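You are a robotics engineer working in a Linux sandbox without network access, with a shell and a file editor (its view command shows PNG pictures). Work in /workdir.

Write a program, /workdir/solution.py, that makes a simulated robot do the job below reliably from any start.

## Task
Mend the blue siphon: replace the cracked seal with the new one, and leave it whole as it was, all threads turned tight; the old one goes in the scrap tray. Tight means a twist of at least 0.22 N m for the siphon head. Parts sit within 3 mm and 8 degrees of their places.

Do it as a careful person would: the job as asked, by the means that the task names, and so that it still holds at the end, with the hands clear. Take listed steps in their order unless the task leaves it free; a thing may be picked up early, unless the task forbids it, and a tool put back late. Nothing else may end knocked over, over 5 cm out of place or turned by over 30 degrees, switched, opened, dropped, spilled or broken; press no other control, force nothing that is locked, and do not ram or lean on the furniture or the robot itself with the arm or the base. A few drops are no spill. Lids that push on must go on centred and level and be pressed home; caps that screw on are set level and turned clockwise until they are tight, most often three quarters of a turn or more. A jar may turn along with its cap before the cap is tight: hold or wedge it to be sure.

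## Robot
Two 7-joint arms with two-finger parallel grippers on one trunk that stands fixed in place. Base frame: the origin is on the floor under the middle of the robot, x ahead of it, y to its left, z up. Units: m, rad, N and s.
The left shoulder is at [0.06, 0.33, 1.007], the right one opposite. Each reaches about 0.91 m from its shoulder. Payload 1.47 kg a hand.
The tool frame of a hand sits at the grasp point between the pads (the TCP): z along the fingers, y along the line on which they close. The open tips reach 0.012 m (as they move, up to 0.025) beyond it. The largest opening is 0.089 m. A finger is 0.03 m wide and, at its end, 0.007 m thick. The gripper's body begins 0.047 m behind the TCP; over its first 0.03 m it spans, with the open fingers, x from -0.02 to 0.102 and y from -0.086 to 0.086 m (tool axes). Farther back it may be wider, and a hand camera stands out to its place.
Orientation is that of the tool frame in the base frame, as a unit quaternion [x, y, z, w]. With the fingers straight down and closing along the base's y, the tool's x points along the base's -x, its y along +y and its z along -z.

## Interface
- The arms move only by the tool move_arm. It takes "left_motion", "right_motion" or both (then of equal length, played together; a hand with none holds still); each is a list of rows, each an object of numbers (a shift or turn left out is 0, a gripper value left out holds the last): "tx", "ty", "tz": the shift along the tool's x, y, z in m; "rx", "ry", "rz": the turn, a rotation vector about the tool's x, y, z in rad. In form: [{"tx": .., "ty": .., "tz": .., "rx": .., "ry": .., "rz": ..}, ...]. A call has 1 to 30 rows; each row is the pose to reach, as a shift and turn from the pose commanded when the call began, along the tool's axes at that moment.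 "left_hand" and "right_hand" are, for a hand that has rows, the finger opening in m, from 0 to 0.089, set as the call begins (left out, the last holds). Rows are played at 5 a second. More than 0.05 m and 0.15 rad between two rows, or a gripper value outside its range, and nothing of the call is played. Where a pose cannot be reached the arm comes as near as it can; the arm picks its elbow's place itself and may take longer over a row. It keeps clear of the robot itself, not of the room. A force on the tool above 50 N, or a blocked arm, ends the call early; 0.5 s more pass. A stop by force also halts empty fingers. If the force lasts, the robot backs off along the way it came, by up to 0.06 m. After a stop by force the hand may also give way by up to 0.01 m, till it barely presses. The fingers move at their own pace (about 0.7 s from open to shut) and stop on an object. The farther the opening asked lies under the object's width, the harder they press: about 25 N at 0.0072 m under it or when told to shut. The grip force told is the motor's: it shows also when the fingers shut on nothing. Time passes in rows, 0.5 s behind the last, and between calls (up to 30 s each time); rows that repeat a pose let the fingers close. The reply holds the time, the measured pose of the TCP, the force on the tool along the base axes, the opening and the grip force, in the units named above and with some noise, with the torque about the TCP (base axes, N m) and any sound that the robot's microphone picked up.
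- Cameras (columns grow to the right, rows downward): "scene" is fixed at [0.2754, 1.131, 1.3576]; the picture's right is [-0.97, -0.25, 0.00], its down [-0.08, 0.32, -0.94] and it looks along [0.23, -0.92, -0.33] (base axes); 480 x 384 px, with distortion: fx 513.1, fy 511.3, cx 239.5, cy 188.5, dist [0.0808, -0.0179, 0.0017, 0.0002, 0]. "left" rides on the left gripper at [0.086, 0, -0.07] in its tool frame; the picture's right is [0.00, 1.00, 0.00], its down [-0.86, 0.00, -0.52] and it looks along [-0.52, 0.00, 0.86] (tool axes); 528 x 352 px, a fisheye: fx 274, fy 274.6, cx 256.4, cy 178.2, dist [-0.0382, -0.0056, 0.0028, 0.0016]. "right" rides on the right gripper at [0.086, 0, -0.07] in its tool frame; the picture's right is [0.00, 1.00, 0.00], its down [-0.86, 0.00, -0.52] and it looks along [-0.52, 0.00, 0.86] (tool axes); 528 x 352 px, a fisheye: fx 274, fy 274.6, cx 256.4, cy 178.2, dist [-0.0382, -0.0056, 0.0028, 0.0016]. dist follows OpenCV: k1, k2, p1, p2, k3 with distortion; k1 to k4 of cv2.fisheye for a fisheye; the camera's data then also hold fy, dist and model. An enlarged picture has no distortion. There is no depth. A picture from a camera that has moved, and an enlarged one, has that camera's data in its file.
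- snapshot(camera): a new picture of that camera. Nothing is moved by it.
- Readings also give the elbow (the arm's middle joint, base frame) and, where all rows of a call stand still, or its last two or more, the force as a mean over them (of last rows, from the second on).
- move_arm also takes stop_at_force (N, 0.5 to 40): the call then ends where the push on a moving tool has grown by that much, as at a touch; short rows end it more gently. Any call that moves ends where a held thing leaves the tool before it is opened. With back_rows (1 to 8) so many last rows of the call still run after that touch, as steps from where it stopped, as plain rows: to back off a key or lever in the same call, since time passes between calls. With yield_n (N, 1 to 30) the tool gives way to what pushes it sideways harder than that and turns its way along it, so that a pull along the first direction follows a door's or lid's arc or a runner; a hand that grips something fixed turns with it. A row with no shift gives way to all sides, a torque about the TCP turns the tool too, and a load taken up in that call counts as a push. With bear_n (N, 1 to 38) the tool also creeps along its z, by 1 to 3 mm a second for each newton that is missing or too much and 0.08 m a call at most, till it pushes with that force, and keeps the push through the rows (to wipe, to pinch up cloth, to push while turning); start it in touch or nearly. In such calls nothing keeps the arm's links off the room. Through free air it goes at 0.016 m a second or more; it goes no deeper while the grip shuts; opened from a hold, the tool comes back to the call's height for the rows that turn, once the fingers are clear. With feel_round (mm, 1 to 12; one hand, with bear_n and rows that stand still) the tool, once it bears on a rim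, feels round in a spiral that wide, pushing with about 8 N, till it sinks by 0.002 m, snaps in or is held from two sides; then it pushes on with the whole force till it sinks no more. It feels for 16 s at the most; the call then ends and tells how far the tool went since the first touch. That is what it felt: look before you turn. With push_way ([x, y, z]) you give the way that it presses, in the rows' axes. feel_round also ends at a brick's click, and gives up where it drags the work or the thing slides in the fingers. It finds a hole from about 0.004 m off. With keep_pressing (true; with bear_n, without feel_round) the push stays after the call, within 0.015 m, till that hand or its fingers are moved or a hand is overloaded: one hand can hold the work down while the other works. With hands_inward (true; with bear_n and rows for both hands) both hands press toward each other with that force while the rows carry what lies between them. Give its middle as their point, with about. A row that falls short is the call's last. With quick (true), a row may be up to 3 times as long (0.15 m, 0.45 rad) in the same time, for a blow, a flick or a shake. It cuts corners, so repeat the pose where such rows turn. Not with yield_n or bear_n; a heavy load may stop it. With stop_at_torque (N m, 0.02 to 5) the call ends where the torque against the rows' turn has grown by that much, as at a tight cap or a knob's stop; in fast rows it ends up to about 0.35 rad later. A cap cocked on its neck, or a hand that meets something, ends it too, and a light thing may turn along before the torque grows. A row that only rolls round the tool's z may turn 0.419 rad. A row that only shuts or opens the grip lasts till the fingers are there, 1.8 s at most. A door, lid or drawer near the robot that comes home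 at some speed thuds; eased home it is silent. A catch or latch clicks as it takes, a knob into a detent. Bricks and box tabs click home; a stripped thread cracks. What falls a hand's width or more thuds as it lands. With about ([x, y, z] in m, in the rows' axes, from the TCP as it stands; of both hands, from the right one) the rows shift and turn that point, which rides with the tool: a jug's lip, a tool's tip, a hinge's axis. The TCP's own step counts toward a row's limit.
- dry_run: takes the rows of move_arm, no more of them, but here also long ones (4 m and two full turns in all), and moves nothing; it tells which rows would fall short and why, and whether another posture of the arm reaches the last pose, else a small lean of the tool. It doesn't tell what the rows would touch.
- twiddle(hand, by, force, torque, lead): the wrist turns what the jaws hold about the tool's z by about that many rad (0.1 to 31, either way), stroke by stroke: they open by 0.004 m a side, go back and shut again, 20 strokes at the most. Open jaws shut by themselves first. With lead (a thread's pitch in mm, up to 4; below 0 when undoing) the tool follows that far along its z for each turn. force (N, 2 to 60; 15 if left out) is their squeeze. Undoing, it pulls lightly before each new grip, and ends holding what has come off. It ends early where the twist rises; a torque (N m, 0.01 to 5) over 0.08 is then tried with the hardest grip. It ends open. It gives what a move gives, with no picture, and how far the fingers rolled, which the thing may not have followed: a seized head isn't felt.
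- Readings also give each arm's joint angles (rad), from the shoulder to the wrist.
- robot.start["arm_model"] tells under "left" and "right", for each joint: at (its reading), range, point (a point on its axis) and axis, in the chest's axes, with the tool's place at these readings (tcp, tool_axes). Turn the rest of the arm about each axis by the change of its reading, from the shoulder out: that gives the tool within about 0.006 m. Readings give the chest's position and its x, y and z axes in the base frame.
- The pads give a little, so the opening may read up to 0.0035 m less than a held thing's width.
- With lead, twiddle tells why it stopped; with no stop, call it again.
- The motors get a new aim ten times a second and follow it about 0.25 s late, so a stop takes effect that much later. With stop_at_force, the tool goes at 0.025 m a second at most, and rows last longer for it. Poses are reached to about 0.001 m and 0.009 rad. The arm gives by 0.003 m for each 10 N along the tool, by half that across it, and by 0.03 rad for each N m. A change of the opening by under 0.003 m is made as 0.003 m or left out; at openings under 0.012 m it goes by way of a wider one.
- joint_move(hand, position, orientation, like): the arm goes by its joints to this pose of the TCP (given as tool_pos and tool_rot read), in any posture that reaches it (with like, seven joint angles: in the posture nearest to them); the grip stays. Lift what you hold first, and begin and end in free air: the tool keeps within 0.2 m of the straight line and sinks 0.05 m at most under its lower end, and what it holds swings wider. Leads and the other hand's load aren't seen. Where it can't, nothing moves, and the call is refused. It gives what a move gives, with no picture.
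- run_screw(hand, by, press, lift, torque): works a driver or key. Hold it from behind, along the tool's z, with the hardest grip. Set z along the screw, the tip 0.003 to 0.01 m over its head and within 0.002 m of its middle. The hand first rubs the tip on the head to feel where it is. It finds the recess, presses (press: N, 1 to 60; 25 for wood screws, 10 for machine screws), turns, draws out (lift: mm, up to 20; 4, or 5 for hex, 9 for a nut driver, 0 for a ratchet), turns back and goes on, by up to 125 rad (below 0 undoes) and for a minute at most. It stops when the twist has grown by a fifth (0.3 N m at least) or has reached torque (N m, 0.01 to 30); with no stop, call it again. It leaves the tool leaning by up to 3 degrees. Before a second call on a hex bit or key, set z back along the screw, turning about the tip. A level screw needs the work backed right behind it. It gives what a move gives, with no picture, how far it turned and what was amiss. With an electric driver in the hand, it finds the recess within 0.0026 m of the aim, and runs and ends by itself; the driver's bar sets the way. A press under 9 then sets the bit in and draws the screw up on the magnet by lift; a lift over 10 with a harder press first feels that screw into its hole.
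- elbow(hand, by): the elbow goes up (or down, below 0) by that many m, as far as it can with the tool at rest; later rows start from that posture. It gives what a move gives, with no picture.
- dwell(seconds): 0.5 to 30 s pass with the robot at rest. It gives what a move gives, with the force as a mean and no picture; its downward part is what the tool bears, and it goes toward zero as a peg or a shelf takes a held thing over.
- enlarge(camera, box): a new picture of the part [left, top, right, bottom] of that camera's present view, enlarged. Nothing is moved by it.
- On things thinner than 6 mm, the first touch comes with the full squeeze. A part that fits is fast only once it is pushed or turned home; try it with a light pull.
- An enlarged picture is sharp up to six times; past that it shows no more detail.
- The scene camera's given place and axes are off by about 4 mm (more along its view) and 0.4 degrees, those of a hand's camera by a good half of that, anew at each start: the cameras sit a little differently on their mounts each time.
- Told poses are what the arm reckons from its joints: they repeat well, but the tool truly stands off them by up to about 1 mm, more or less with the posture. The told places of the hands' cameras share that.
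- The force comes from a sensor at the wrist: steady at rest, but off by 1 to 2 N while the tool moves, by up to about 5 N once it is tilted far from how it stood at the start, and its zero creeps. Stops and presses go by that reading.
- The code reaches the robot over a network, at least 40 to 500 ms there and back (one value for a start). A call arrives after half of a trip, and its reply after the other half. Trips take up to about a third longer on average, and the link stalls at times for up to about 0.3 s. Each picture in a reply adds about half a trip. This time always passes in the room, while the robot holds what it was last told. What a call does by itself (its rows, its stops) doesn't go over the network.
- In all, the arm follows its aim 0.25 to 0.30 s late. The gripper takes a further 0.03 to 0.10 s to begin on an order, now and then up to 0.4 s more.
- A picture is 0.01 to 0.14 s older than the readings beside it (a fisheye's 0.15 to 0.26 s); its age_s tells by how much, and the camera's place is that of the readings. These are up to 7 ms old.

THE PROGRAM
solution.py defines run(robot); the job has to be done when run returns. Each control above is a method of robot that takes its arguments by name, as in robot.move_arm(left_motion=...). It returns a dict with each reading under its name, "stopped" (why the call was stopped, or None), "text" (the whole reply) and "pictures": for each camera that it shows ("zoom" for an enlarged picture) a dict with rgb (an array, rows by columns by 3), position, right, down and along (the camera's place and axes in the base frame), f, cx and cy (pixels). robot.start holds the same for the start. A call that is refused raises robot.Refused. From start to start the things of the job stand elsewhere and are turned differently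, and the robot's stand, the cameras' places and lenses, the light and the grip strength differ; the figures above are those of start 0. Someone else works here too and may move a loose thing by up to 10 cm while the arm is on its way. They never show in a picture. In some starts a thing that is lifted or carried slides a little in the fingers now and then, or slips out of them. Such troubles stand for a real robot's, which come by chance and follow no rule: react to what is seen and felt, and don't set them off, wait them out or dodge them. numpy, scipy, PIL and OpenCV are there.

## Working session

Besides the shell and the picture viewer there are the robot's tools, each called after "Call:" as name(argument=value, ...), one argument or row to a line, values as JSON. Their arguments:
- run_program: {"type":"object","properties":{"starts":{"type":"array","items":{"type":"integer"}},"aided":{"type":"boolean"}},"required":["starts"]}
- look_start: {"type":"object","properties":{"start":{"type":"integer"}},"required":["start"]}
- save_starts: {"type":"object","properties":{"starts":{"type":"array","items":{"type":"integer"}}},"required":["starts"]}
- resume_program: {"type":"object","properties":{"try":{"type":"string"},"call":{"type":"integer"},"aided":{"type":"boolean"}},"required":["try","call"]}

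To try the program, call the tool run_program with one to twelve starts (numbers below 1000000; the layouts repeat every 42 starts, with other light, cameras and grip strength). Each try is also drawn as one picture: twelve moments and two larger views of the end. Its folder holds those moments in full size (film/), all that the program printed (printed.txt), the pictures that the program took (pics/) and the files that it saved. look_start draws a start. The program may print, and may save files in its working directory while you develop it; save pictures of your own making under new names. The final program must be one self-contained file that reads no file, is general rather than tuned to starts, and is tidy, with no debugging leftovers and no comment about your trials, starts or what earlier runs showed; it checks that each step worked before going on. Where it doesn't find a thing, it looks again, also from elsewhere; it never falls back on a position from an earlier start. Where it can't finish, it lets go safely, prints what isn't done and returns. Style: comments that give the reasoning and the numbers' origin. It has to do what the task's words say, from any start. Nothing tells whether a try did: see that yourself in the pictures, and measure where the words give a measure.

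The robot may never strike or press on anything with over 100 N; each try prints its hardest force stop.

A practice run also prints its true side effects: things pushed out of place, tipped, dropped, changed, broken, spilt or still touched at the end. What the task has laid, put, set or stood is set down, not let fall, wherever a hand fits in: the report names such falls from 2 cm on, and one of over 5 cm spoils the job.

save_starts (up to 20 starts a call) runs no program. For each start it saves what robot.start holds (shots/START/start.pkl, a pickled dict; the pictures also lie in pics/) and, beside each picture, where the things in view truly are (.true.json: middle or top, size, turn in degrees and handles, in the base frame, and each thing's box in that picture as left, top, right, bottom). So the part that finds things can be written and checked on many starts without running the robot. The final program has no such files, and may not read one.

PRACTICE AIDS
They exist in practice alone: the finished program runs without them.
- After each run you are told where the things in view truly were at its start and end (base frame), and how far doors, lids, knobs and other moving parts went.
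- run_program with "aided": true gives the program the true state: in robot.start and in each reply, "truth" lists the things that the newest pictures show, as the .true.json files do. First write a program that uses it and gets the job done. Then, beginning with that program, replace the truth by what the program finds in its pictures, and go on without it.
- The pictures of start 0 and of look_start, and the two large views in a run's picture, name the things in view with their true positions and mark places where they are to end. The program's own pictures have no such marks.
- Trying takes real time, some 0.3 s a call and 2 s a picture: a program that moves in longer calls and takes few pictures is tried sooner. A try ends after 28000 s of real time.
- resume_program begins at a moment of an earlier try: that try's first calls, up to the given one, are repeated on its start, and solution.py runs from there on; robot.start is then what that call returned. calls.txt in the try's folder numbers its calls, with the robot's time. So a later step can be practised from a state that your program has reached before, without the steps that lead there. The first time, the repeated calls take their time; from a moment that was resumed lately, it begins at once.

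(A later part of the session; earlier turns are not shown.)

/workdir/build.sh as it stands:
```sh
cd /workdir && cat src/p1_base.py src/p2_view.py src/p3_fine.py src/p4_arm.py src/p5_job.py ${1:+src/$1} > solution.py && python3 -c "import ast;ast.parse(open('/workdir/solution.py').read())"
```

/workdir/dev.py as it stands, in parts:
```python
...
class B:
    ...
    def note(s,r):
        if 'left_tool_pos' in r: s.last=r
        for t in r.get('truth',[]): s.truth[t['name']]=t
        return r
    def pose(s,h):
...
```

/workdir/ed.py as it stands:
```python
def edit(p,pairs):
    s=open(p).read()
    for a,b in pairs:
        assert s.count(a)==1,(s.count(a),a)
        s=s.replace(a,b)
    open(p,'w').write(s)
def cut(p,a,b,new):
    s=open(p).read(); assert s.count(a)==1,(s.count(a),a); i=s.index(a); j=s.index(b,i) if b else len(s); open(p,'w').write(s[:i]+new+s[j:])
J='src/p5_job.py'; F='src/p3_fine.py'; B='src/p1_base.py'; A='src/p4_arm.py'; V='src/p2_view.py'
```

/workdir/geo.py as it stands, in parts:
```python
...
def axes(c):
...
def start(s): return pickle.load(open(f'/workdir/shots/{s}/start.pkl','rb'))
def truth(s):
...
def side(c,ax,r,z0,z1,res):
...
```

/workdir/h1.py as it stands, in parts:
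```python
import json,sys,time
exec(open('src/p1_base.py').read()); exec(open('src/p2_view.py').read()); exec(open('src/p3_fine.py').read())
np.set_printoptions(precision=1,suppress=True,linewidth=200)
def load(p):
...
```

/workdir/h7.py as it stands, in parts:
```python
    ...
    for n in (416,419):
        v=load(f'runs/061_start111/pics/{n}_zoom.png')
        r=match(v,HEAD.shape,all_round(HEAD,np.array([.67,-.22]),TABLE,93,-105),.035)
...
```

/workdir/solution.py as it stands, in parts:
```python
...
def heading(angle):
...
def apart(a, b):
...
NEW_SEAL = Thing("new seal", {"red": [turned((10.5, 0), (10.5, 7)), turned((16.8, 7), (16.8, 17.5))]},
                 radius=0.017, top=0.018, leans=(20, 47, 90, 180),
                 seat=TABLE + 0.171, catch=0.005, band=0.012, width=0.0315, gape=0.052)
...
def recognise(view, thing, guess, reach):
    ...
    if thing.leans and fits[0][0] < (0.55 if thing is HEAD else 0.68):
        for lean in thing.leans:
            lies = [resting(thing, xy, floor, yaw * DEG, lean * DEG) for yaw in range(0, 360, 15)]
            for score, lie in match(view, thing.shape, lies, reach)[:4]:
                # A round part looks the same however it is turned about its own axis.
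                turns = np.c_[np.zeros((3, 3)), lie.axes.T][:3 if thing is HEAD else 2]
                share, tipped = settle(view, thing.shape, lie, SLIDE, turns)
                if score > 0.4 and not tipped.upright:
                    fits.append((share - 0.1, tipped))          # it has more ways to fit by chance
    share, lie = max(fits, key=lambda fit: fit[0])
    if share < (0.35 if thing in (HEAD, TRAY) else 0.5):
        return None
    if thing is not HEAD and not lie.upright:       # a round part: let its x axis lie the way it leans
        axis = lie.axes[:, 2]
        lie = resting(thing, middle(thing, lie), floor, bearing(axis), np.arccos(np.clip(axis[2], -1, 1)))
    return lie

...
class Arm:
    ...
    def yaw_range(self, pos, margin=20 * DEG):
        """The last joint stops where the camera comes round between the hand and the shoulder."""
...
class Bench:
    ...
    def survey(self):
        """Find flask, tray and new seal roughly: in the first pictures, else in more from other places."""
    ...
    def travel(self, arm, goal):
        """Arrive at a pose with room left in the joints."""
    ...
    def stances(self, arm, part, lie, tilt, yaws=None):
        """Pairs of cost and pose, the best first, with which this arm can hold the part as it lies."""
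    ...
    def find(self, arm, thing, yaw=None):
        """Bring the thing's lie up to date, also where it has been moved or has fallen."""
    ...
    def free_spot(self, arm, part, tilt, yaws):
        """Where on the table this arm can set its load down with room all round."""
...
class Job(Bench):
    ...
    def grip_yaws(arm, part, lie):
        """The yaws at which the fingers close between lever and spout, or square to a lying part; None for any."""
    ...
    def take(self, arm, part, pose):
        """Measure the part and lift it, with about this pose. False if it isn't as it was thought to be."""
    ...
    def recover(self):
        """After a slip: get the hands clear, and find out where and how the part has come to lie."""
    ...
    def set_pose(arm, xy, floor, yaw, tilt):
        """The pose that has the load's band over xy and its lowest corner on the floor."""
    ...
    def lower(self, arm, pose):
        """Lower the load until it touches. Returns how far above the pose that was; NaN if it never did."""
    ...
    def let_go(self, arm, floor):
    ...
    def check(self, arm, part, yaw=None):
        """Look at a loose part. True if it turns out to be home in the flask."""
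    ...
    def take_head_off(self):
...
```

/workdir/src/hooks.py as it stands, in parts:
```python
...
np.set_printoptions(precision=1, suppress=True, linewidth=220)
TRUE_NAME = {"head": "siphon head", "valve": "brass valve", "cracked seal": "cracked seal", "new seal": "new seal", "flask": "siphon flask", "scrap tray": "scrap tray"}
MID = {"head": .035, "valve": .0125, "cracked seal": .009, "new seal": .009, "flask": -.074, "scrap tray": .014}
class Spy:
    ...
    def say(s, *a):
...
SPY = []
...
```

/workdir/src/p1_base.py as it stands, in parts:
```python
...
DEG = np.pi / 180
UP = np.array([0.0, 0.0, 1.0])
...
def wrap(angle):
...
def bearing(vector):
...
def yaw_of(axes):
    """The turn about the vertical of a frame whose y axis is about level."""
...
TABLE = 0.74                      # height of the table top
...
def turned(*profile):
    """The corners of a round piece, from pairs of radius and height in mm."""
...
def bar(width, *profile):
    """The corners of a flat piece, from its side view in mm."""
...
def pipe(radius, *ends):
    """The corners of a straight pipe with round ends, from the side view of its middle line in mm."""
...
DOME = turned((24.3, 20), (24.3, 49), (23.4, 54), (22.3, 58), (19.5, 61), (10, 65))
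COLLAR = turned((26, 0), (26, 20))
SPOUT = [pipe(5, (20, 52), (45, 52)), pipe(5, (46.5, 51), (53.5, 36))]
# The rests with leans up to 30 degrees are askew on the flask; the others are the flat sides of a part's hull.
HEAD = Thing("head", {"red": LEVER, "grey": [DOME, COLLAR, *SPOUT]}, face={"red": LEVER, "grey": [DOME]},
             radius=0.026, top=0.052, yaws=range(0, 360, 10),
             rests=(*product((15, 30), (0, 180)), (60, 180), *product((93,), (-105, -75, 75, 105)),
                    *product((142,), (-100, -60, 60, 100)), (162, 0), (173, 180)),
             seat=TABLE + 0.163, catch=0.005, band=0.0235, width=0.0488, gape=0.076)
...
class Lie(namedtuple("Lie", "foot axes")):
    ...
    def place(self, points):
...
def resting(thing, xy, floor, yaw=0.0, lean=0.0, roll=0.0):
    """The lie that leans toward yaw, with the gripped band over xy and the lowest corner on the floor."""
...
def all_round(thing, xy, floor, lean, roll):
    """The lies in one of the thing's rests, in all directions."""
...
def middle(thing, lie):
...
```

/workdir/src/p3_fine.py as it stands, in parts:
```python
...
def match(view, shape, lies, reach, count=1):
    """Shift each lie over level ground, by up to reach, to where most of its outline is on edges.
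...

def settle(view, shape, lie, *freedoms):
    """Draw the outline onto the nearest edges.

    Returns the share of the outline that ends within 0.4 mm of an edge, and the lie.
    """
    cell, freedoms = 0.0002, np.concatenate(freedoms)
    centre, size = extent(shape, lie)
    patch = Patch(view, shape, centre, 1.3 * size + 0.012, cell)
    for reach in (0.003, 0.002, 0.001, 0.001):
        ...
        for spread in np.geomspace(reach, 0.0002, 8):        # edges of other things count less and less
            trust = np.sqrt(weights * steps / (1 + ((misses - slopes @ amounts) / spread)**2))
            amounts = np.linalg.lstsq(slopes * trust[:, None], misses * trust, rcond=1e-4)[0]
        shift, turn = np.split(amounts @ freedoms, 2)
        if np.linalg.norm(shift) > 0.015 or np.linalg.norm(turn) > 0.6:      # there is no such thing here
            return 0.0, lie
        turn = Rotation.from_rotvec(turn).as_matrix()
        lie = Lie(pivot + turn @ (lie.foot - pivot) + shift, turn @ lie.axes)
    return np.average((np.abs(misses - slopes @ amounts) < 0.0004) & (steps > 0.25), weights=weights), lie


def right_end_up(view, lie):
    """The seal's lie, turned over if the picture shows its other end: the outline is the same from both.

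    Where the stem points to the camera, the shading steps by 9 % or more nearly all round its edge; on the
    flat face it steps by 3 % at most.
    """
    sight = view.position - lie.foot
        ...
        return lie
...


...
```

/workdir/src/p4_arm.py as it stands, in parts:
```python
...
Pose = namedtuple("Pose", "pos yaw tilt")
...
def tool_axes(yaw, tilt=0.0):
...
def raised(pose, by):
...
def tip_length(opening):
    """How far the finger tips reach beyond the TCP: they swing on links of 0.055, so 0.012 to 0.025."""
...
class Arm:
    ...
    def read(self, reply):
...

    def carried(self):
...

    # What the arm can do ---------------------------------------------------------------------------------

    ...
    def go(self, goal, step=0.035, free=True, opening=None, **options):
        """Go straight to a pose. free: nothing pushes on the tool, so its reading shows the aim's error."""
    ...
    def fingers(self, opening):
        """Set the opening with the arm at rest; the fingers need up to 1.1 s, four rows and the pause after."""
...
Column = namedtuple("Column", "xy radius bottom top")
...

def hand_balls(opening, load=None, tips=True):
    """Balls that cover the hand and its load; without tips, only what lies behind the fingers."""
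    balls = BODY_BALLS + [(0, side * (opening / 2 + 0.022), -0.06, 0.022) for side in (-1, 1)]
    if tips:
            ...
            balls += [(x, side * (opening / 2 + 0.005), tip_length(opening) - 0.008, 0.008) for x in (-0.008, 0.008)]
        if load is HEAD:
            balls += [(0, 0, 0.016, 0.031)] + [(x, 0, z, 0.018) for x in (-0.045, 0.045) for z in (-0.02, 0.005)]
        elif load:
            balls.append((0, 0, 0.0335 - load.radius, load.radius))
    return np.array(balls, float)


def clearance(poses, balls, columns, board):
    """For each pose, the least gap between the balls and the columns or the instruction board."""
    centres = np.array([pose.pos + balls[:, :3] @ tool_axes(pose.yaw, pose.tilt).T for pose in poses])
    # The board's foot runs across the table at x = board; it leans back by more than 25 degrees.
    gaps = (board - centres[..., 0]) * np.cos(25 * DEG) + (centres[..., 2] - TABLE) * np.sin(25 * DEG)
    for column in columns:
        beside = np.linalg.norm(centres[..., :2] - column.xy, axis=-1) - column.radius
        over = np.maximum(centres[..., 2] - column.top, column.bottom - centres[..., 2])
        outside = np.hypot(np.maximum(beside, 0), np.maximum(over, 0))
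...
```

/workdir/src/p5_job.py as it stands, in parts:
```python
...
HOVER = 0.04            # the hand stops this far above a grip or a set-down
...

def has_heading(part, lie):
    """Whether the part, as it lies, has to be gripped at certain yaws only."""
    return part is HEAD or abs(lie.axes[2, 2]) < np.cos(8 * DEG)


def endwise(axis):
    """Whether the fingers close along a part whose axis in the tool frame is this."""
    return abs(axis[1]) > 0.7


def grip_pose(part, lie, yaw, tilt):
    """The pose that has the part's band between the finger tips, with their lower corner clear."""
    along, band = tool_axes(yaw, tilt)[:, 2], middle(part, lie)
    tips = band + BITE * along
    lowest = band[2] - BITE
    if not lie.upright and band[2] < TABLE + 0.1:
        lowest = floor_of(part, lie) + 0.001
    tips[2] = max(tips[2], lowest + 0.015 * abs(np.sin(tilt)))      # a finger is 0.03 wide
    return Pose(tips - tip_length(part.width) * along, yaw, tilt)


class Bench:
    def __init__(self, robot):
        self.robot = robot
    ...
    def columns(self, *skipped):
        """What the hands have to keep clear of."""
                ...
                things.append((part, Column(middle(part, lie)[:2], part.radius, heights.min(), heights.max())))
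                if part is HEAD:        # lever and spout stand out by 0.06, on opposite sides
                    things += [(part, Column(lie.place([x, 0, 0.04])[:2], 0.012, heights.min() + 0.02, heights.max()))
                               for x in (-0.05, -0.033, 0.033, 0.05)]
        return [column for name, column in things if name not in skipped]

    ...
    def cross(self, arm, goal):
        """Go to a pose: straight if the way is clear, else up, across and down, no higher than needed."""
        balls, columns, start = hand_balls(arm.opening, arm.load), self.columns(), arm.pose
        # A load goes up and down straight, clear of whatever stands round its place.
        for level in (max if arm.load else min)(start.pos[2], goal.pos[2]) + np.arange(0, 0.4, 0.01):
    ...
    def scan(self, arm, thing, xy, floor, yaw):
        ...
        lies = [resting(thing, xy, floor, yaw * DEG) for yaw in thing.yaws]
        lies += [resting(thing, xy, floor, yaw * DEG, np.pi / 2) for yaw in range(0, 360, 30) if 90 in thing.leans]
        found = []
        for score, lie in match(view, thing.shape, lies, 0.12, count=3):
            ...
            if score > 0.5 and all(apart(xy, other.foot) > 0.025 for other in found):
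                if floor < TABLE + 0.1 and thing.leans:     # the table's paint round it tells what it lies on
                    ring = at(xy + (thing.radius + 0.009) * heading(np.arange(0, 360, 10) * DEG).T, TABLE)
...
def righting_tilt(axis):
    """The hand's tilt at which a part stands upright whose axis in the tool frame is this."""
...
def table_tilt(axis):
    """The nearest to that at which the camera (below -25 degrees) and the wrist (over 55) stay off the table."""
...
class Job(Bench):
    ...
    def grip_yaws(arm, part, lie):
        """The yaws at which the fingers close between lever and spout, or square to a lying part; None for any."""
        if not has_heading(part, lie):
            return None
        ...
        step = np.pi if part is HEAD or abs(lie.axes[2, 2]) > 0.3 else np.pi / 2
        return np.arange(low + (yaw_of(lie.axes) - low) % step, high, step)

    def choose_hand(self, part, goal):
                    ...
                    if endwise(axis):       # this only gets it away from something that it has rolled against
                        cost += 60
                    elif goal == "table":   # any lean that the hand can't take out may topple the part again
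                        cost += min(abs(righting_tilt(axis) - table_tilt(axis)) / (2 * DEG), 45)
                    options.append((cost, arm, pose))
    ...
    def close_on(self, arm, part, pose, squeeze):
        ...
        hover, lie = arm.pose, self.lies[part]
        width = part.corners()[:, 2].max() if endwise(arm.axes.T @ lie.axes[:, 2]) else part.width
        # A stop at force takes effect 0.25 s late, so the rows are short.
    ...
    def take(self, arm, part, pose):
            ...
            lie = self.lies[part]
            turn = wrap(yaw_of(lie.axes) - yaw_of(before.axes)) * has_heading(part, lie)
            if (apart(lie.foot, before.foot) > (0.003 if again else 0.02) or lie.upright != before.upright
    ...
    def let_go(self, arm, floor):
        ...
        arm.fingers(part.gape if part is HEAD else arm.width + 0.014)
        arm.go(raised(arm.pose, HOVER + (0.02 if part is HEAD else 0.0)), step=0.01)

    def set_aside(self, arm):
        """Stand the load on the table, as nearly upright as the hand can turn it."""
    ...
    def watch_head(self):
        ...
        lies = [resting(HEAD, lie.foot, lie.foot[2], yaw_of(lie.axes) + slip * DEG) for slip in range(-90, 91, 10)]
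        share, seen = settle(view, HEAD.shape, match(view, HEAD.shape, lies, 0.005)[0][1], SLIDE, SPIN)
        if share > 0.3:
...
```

View /workdir/my/h7.png

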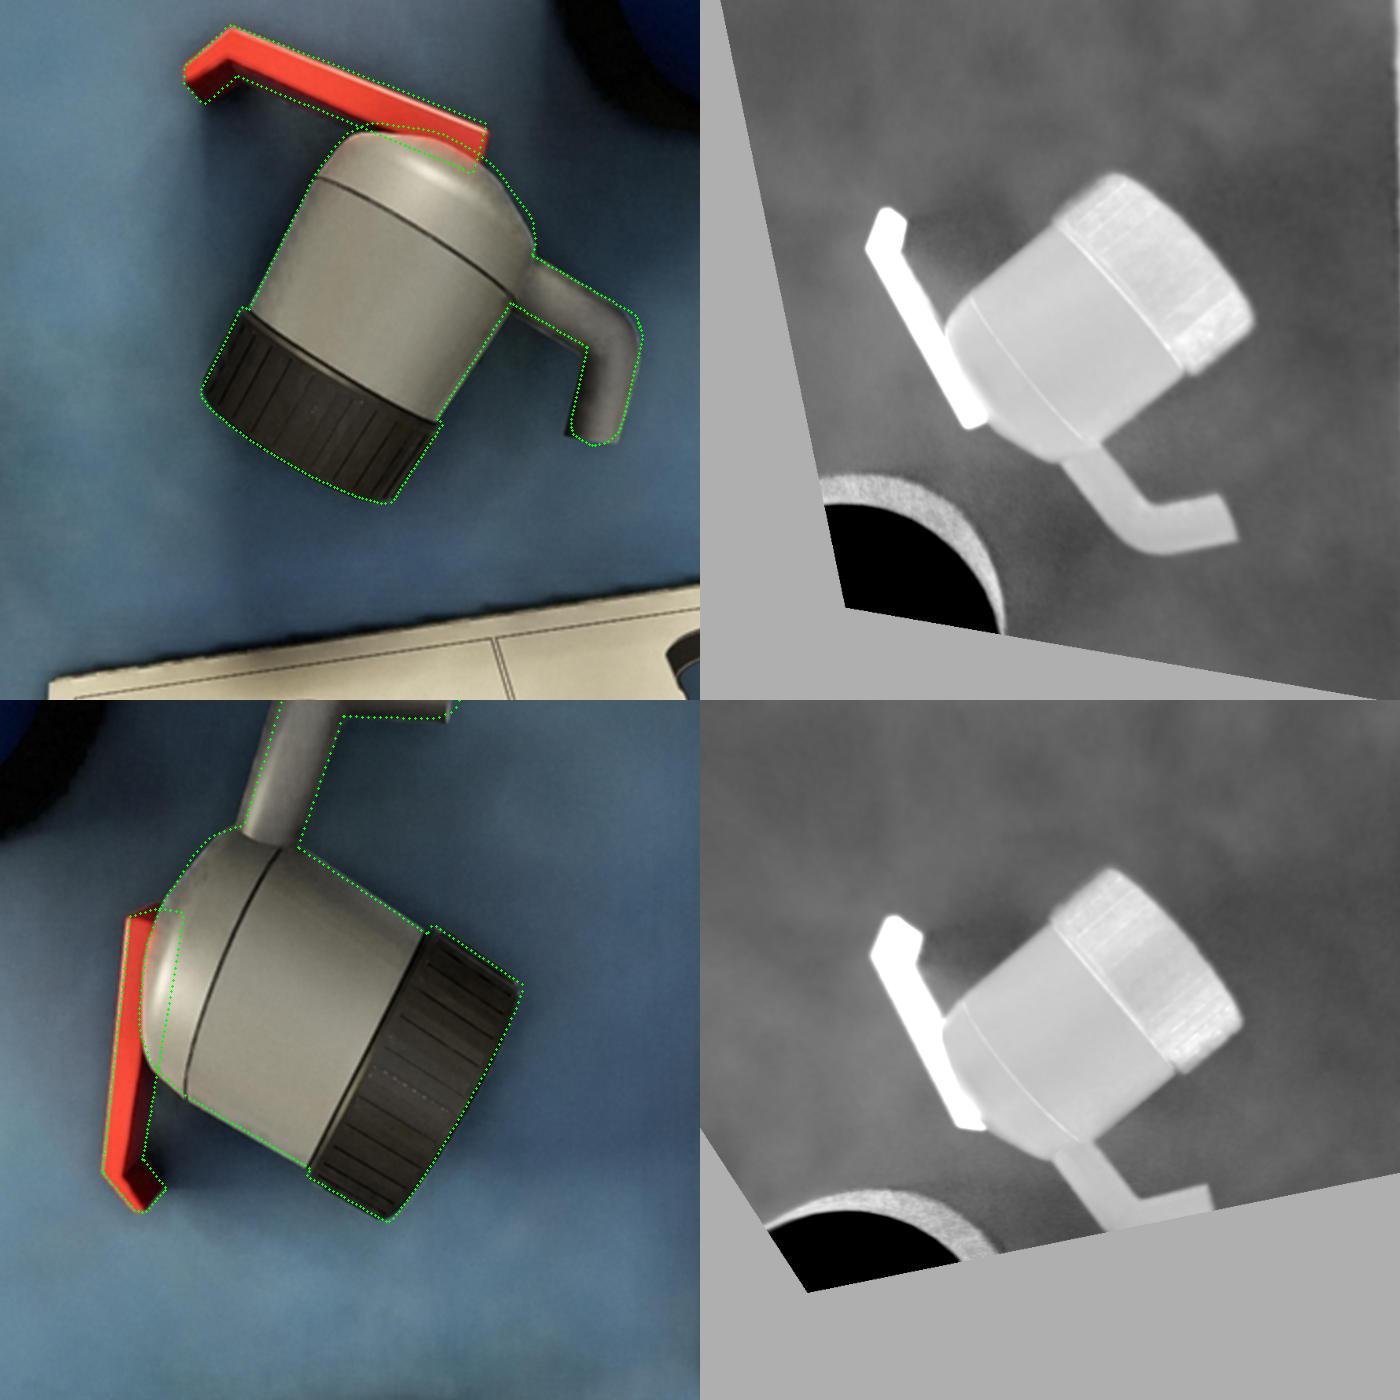

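```bash
cd /workdir; cat > h8.py <<'E'
from h7 import *
import inspect
src=open('src/p3_fine.py').read()
s=src[src.index('def settle('):src.index('def right_end_up')].replace('def settle','def soft').replace('return np.average((np.abs(misses - slopes @ amounts) < 0.0004) & (steps > 0.25), weights=weights), lie','return np.average((steps > 0.25)/(1+((misses - slopes @ amounts)/0.0005)**2), weights=weights), lie')
exec(s)
def model(p):
    return {"red":[bar(13.6,(1.7,70.4+p['lt']),(-51.3,63.9+p['lt']),(-51,59.5+p['lb']),(3.5,65.3+p['lb'])),bar(13.6,(-51.3,63.9+p['lt']),(-56.8,53.9+p['le']),(-55.5,51.6+p['le']),(-51,59.5+p['lb']))],
     "grey":[turned((24.3,20),(24.3,49),(23.4,54),(22.3,58+p['d1']),(19.5,61+p['d2']),(10,65+p['d3'])),turned((p['cr']-p['ch'],p['c0']),(p['cr'],p['c0']+p['ch']),(p['cr'],p['c1'])),pipe(p['r'],(20,p['z']),(p['x1'],p['z'])),pipe(p['r'],(p['x2'],p['z']-1),(p['x3'],p['z3']))]}
V=[load(f'runs/061_start111/pics/{n}_zoom.png') for n in (416,419)]
L=[settle(v,HEAD.shape,match(v,HEAD.shape,all_round(HEAD,np.array([.67,-.22]),TABLE,93,-105),.035)[0][1],np.eye(6))[1] for v in V]
def cost(p): m=model(p); return np.mean([soft(v,m,l,np.eye(6))[0] for v,l in zip(V,L)])
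p=dict(lt=0,lb=0,le=0,d1=0,d2=0,d3=0,cr=26,ch=0.5,c0=0,c1=20,r=5,z=52,x1=45,x2=46.5,x3=53.5,z3=36)
for keys in (['cr','ch','c0','c1','r','z','x1','x2','x3','z3'],list(p)):
  best=cost(p); print(best)
  for step in (.6,.3,.3):
    for k in keys:
        for sg in (1,-1):
            while True:
                q=dict(p); q[k]+=sg*step; c=cost(q)
                if c>best+.001: p,best=q,c
                else: break
  print(best,{k:round(x,1) for k,x in p.items()},[settle(v,model(p),l,np.eye(6))[0] for v,l in zip(V,L)],[settle(v,model(p),l,np.eye(6))[1].foot*1000 for v,l in zip(V,L)])
E
time python3 h8.py
```

```text
0.5401232703082853
0.6141627442609379 {'lt': 0, 'lb': 0, 'le': 0, 'd1': 0, 'd2': 0, 'd3': 0, 'cr': 25.7, 'ch': 2.6, 'c0': 2.1, 'c1': 20.9, 'r': 5, 'z': 52.6, 'x1': 44.4, 'x2': 45.9, 'x3': 52.6, 'z3': 36.6} [np.float64(0.6167582417582418), np.float64(0.5876977152899824)] [array([ 695.1, -245.4,  771.7]), array([ 694.9, -246.4,  770. ])]
0.6141627442609379
0.657598602819671 {'lt': -0.6, 'lb': -0.6, 'le': 0.6, 'd1': 0.6, 'd2': -0.6, 'd3': 0, 'cr': 25.7, 'ch': 2.3, 'c0': 2.1, 'c1': 21.5, 'r': 5.3, 'z': 52.3, 'x1': 44.1, 'x2': 45.9, 'x3': 52.9, 'z3': 36.6} [np.float64(0.66138477437134), np.float64(0.631002824858757)] [array([ 695.2, -244.9,  770.6]), array([ 694.7, -246. ,  769.5])]
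real	0m58.407s
user	0m53.157s
sys	0m6.914s
```

```bash
cd /workdir; cat > e13.py <<'E'
from ed import *
edit(B,[
('''COLLAR = turned((26, 0), (26, 20))
SPOUT = [pipe(5, (20, 52), (45, 52)), pipe(5, (46.5, 51), (53.5, 36))]
''','''COLLAR = turned((23.5, 1.2), (25.8, 3.5), (25.8, 20.5))
SPOUT = [pipe(5.2, (20, 52.2), (44.3, 52.2)), pipe(5.2, (46, 51.2), (53, 36.4))]
'''),
])
edit(A,[
('''def hand_balls(opening, load=None, tips=True):
    """Balls that cover the hand and its load; without tips, only what lies behind the fingers."""
''','''def hand_balls(opening, tips=True):
    """Balls that cover the hand; without tips, only what lies behind the fingers."""
'''),
('''        if load is HEAD:
            balls += [(0, 0, 0.016, 0.031)] + [(x, 0, z, 0.018) for x in (-0.045, 0.045) for z in (-0.02, 0.005)]
        elif load:
            balls.append((0, 0, 0.0335 - load.radius, load.radius))
    return np.array(balls, float)
''','''    return np.array(balls, float)


def part_balls(part, lie):
    """Balls that cover a part. The head's lever and spout stand out by 0.06, on opposite sides."""
    balls = np.array([(0, 0, part.radius, part.radius)])
    if part is HEAD:
        balls = np.array([(0, 0, 0.026, 0.031), (0, 0, 0.045, 0.026)]
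                         + [(x, 0, z, 0.018) for x in (-0.045, 0.045) for z in (0.037, 0.062)])
    return np.c_[lie.place(balls[:, :3]), balls[:, 3]]
'''),
('''    # What the arm can do ---''','''    def balls(self):
        """Balls that cover the hand and its load."""
        return np.vstack([hand_balls(self.opening)] + ([part_balls(self.load, self.grip)] if self.load else []))

    # What the arm can do ---'''),
])
edit(J,[
('''def has_heading(part, lie):
    """Whether the part, as it lies, has to be gripped at certain yaws only."""
    return part is HEAD or abs(lie.axes[2, 2]) < np.cos(8 * DEG)
''','''def has_heading(part, lie):
    """Whether the part, as it lies, has to be gripped at certain yaws only."""
    return part is HEAD or abs(lie.axes[2, 2]) < np.cos(8 * DEG)


def grip_heading(part, lie):
    """The hand's yaw, up to half turns, at which the fingers close square to the part's axis.

    They go between lever and spout of a standing head. One that is upside down is gripped across those, so
    that tilting the hand lays it on its side.
    """
    up = lie.axes[2, 2]
    if part is not HEAD or abs(up) < np.cos(33 * DEG):
        return bearing(lie.axes[:, 2])
    return yaw_of(lie.axes) + (np.pi / 2 if up < 0 else 0.0)


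def handle(part, lie):
    """The point at which the part is gripped, and its width there: a fallen head's collar, clear of the spout."""
    if part is HEAD and lie.axes[2, 2] < np.cos(33 * DEG):
        return lie.place(0.01 * UP), 0.052
    return middle(part, lie), part.width
'''),
('''    """The pose that has the part's band between the finger tips, with their lower corner clear."""
    along, band = tool_axes(yaw, tilt)[:, 2], middle(part, lie)
''','''    """The pose that has the part's handle between the finger tips, with their lower corner clear."""
    along, (band, width) = tool_axes(yaw, tilt)[:, 2], handle(part, lie)
'''),
('''    return Pose(tips - tip_length(part.width) * along, yaw, tilt)''','''    return Pose(tips - tip_length(width) * along, yaw, tilt)'''),
('''                if part is HEAD:        # lever and spout stand out by 0.06, on opposite sides
                    things += [(part, Column(lie.place([x, 0, 0.04])[:2], 0.012, heights.min() + 0.02, heights.max()))
                               for x in (-0.05, -0.033, 0.033, 0.05)]
''','''                if part is HEAD:        # the dome, the lever and the spout
                    things += [(part, Column(lie.place([x, 0, 0.05])[:2], 0.012 if x else 0.025,
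                                             heights.min() + 0.02 * lie.upright, heights.max()))
                               for x in (0.0, -0.05, -0.033, 0.033, 0.05)]
'''),
('''hand_balls(arm.opening, arm.load), self.columns(), arm.pose''','''arm.balls(), self.columns(), arm.pose'''),
('''hand_balls(arm.opening, arm.load), self.columns()
''','''arm.balls(), self.columns()
'''),
('''        lies += [resting(thing, xy, floor, yaw * DEG, np.pi / 2) for yaw in range(0, 360, 30) if 90 in thing.leans]
''','''        lies += [lie for lean, roll in thing.rests if lean >= 90 for lie in all_round(thing, xy, floor, lean, roll)]
'''),
('''thing.leans:     # the table''','''thing.rests:     # the table'''),
('''        """The yaws at which the fingers close between lever and spout, or square to a lying part; None for any."""
''','''        """The yaws at which the part can be gripped, a small one that lies flat also endwise; None for any."""
'''),
('''(yaw_of(lie.axes) - low) % step''','''(grip_heading(part, lie) - low) % step'''),
('''                        cost += 60
''','''                        cost += 70
'''),
('''cost += min(abs(righting_tilt(axis) - table_tilt(axis)) / (2 * DEG), 45)''','''cost += abs(righting_tilt(axis) - table_tilt(axis)) / (2 * DEG)'''),
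('''@ lie.axes[:, 2]) else part.width''','''@ lie.axes[:, 2]) else handle(part, lie)[1]'''),
('''            turn = wrap(yaw_of(lie.axes) - yaw_of(before.axes)) * has_heading(part, lie)''','''            turn = wrap(grip_heading(part, lie) - grip_heading(part, before)) * has_heading(part, lie)'''),
('''        arm.go(raised(arm.pose, HOVER + (0.02 if part is HEAD else 0.0)), step=0.01)

    def set_aside''','''        # The fingers draw back along themselves: after righting the head, they stand under lever and spout.
        way = -(HOVER + (0.02 if part is HEAD else 0.0)) * arm.axes[:, 2]
        arm.go(arm.pose._replace(pos=arm.pose.pos + way), step=0.01)

    def set_aside'''),
('''settle(view, HEAD.shape, match(view, HEAD.shape, lies''','''settle(view, HEAD.face, match(view, HEAD.face, lies'''),
])
E
python3 e13.py; sh build.sh; grep -n "still_there" -A4 src/p5_job.py | tail -6
```

```text
--
438:    def still_there(self, arm, part):
439-        lie = self.lies[part]
440-        score, seen = match(arm.close_up(middle(part, lie), part.radius + 0.03), part.shape, [lie], 0.015)[0]
441-        return score > 0.4 and apart(seen.foot, lie.foot) < 0.006
442-
```

```bash
cd /workdir; cat > src/x_top.py <<'E'


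def tumble(j, part):
    """turn the seal farther over"""
    arm = j.turner; lie = j.find(arm, part); best = None
    for a in j.arms:
        for cost, pose in j.stances(a, part, lie, -25 * DEG, j.grip_yaws(a, part, lie)):
            ax = tool_axes(pose.yaw, pose.tilt).T @ lie.axes[:, 2]
            up = (tool_axes(0, 55 * DEG) @ ax)[2]
            if best is None or cost + 50 * up < best[0]: best = (cost + 50 * up, a, pose)
    _, arm, pose = best
    if not j.take(arm, part, pose): return
    xy, yaw = j.free_spot(arm, part, 55 * DEG, lambda p: [y for y in np.mean(arm.yaw_range(p)) + np.array([-90, -75, -60, 60, 75, 90]) * DEG if apart(p[:2] + 0.2 * heading(y), j.flask) > 0.15])
    j.lower(arm, j.set_pose(arm, np.array(xy), TABLE, yaw, 55 * DEG)); j.let_go(arm, TABLE); j.check(arm, part)
    j.robot.say("=== tumbled", j.lies[part].axes[2, 2])
def drop_head(j, rng):
    arm = j.turner; lie = j.find(arm, HEAD); tilt = rng.choice([-12, -20]) * DEG
    ys = np.concatenate([y + np.array([-25, 25]) * DEG for y in j.grip_yaws(arm, HEAD, lie)])
    pose = j.stances(arm, HEAD, lie, tilt, ys)[0][1]
    if not j.take(arm, HEAD, pose): return
    down = rng.uniform(35, 55) * DEG
    xy, yaw = j.free_spot(arm, HEAD, down, lambda p: [y for y in np.mean(arm.yaw_range(p)) + np.array([-90, -75, -60, 60, 75, 90]) * DEG if apart(p[:2] + 0.2 * heading(y), j.flask) > 0.15])
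    j.travel(arm, raised(j.set_pose(arm, np.array(xy), TABLE, yaw, down), rng.uniform(0.012, 0.03)))
    arm.fingers(0.089)
    j.robot.say("=== dropped"); j.recover()
def run(robot):
    r = Spy(robot); SPY.append(r); j = Job(r)
    rng = np.random.default_rng(int(abs(robot.start["left_tool_pos"][0]) * 1e4))
    j.survey(); j.turner, j.holder = sorted(j.arms, key=lambda arm: apart(arm.shoulder, j.flask))
    def attempt(f, *a):
        try: f(*a)
        except Dropped: j.recover()
    try:
        j.take_head_off()
        for k in range(3):
            attempt(drop_head, j, rng)
            for n in range(4):
                if j.lies[HEAD].upright: break
                attempt(j.move, HEAD, "table")
            print("head", k, n, j.lies[HEAD].upright, r.truth["siphon head"]["tilt"])
    except Exception as e:
        print("FAILED", repr(e)); r.say(traceback.format_exc())
    try:
        for k in range(3):
            if j.lies[NEW_SEAL].axes[2, 2] < -0.9 or r.truth["new seal"]["tilt"] > 160: break
            attempt(tumble, j, NEW_SEAL)
        print("seal over", r.truth["new seal"]["tilt"], j.lies[NEW_SEAL].axes[2, 2])
        for n in range(5):
            if j.lies[NEW_SEAL].upright: break
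            attempt(j.move, NEW_SEAL, "table")
        print("seal", n, j.lies[NEW_SEAL].upright, r.truth["new seal"]["tilt"])
    except Exception as e:
        print("FAILED", repr(e)); r.say(traceback.format_exc())
    print(r.n)
E
sh build.sh hooks.py; cat src/x_top.py >> solution.py; sed -i 's/fits.append((share - 0.1, tipped))/fits.append((share - (0.03 if thing is HEAD else 0.1), tipped))/' solution.py; python3 -c "import ast;ast.parse(open('solution.py').read())"
```

```text
(no output)
```

Call:
run_program(
  starts=[1001,1002,1003,1004],
  aided=true,
)

```text
start 1001: the program ran to its end; ended at 549 s after 274 calls; force stops 0; side effects: none; picture: runs/062_start1001/film.png
truly, at the start (base frame, m): siphon flask middle [0.642, -0.077, 0.829], turned -122.0 degrees; new seal middle [0.666, -0.21, 0.753], turned -78.0 degrees; siphon head middle [0.642, -0.077, 0.938], turned -122.0 degrees; scrap top [0.74, 0.055, 0.744], turned -90.0 degrees
truly, at the end (base frame, m): siphon flask middle [0.641, -0.077, 0.829], turned -121.0 degrees; new seal middle [0.566, 0.018, 0.756], turned -151.0 degrees; brass valve middle [0.641, -0.077, 0.935], turned -121.0 degrees; siphon head middle [0.763, -0.102, 0.765], turned 137.0 degrees; cracked seal middle [0.641, -0.077, 0.92], turned -121.0 degrees; scrap top [0.74, 0.055, 0.744], turned -90.0 degrees; scrap tray middle [0.74, 0.055, 0.754], turned -90.0 degrees; spares dish middle [0.658, -0.212, 0.746], turned -79.0 degrees; siphon leaflet middle [0.968, -0.096, 0.873], turned -89.0 degrees
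FAILED Unfinished('neither hand has the reach and the room to move the head')
FAILED Unfinished('the right arm was stopped on its way: the arm fell short')
274

start 1002: the program ran to its end; ended at 1009 s after 436 calls; force stops 0; side effects: ss scrap was pushed out of place; picture: runs/062_start1002/film.png
truly, at the start (base frame, m): siphon flask middle [0.4, 0.14, 0.829], turned -56.0 degrees; new seal middle [0.489, 0.0, 0.753], turned -127.0 degrees; siphon head middle [0.401, 0.139, 0.938], turned -56.0 degrees; scrap top [0.59, 0.205, 0.744], turned -90.0 degrees; spares dish middle [0.489, 0.0, 0.746], turned -127.0 degrees; grate bar middle [0.384, -0.23, 0.757], turned 0.0 degrees; grate bar middle [0.42, -0.23, 0.757], turned 0.0 degrees; grate bar middle [0.456, -0.23, 0.757], turned 0.0 degrees; grate bar middle [0.492, -0.23, 0.757], turned 0.0 degrees; grate bar middle [0.528, -0.23, 0.757], turned 0.0 degrees; bar rest middle [0.51, -0.23, 0.746], turned -90.0 degrees
truly, at the end (base frame, m): siphon flask middle [0.4, 0.139, 0.829], turned -52.0 degrees; new seal middle [0.608, -0.059, 0.756], turned -93.0 degrees; brass valve middle [0.4, 0.139, 0.935], turned -52.0 degrees; siphon head middle [0.629, 0.046, 0.775], turned 139.0 degrees; cracked seal middle [0.4, 0.139, 0.92], turned -52.0 degrees; scrap top [0.532, 0.072, 0.752], turned -93.0 degrees; spares dish middle [0.489, 0.0, 0.746], turned -127.0 degrees; scrap tray middle [0.533, 0.073, 0.762], turned -93.0 degrees; grate bar middle [0.636, -0.23, 0.757], turned 0.0 degrees; grate bar middle [0.6, -0.23, 0.757], turned 0.0 degrees; grate bar middle [0.564, -0.23, 0.757], turned 0.0 degrees; siphon leaflet middle [0.849, 0.072, 0.873], turned -89.0 degrees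; grate bar middle [0.528, -0.23, 0.757], turned 0.0 degrees; bar rest middle [0.51, -0.23, 0.746], turned -90.0 degrees; grate bar middle [0.492, -0.23, 0.757], turned 0.0 degrees; grate bar middle [0.456, -0.23, 0.757], turned 0.0 degrees
head 0 0 True 0
head 1 2 True 0
head 2 2 True 0
FAILED Unfinished('the left arm was stopped on its way: the arm fell short')
436

start 1003: the program ran to its end; ended at 498 s after 215 calls; force stops 0; side effects: none; picture: runs/062_start1003/film.png
truly, at the start (base frame, m): siphon flask middle [0.606, -0.12, 0.829], turned -78.0 degrees; new seal middle [0.691, -0.256, 0.753], turned -76.0 degrees; siphon head middle [0.606, -0.121, 0.938], turned -78.0 degrees; scrap top [0.756, -0.096, 0.744], turned 99.0 degrees; grate bar middle [0.584, -0.43, 0.757], turned 0.0 degrees
truly, at the end (base frame, m): siphon flask middle [0.607, -0.12, 0.829], turned -78.0 degrees; new seal middle [0.637, -0.001, 0.756], turned 90.0 degrees; brass valve middle [0.608, -0.12, 0.935], turned -78.0 degrees; siphon head middle [0.837, -0.223, 0.775], turned -70.0 degrees; cracked seal middle [0.607, -0.12, 0.92], turned -78.0 degrees; scrap top [0.756, -0.096, 0.744], turned 99.0 degrees; scrap tray middle [0.756, -0.096, 0.754], turned 99.0 degrees; spares dish middle [0.691, -0.256, 0.746], turned -77.0 degrees; siphon leaflet middle [1.041, -0.143, 0.873], turned -94.0 degrees; grate bar middle [0.692, -0.43, 0.757], turned 0.0 degrees; grate bar middle [0.656, -0.43, 0.757], turned 0.0 degrees; grate bar middle [0.728, -0.43, 0.757], turned 0.0 degrees; bar rest middle [0.71, -0.43, 0.746], turned -90.0 degrees; grate bar middle [0.62, -0.43, 0.757], turned 0.0 degrees; grate bar middle [0.764, -0.43, 0.757],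 turned 0.0 degrees; grate bar middle [0.584, -0.43, 0.757], turned 0.0 degrees
head 0 0 True 0
FAILED IndexError('list index out of range')
FAILED Unfinished('the right arm was stopped on its way: the arm fell short')
215

start 1004: the program ran to its end; ended at 1242 s after 508 calls; force stops 0; side effects: none; picture: runs/062_start1004/film.png
truly, at the start (base frame, m): siphon flask middle [0.451, -0.012, 0.829], turned -130.0 degrees; new seal middle [0.428, -0.198, 0.753], turned -106.0 degrees; siphon head middle [0.451, -0.012, 0.938], turned -130.0 degrees; scrap top [0.639, -0.093, 0.744], turned -97.0 degrees; spares dish middle [0.428, -0.198, 0.746], turned -106.0 degrees; grate bar middle [0.434, -0.38, 0.757], turned 0.0 degrees; grate bar middle [0.47, -0.38, 0.757], turned 0.0 degrees; grate bar middle [0.506, -0.38, 0.757], turned 0.0 degrees
truly, at the end (base frame, m): siphon flask middle [0.451, -0.012, 0.829], turned -129.0 degrees; new seal middle [0.575, 0.069, 0.749], turned -18.0 degrees; brass valve middle [0.451, -0.012, 0.935], turned -129.0 degrees; siphon head middle [0.574, -0.228, 0.775], turned 5.0 degrees; cracked seal middle [0.451, -0.012, 0.92], turned -129.0 degrees; scrap top [0.645, -0.093, 0.744], turned -97.0 degrees; scrap tray middle [0.645, -0.093, 0.754], turned -97.0 degrees; spares dish middle [0.421, -0.194, 0.746], turned -108.0 degrees; siphon leaflet middle [0.844, -0.103, 0.873], turned -91.0 degrees
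head 0 1 True 0
head 1 1 True 0
head 2 2 True 0
seal over 180 -1.0
seal 2 True 0
508
```

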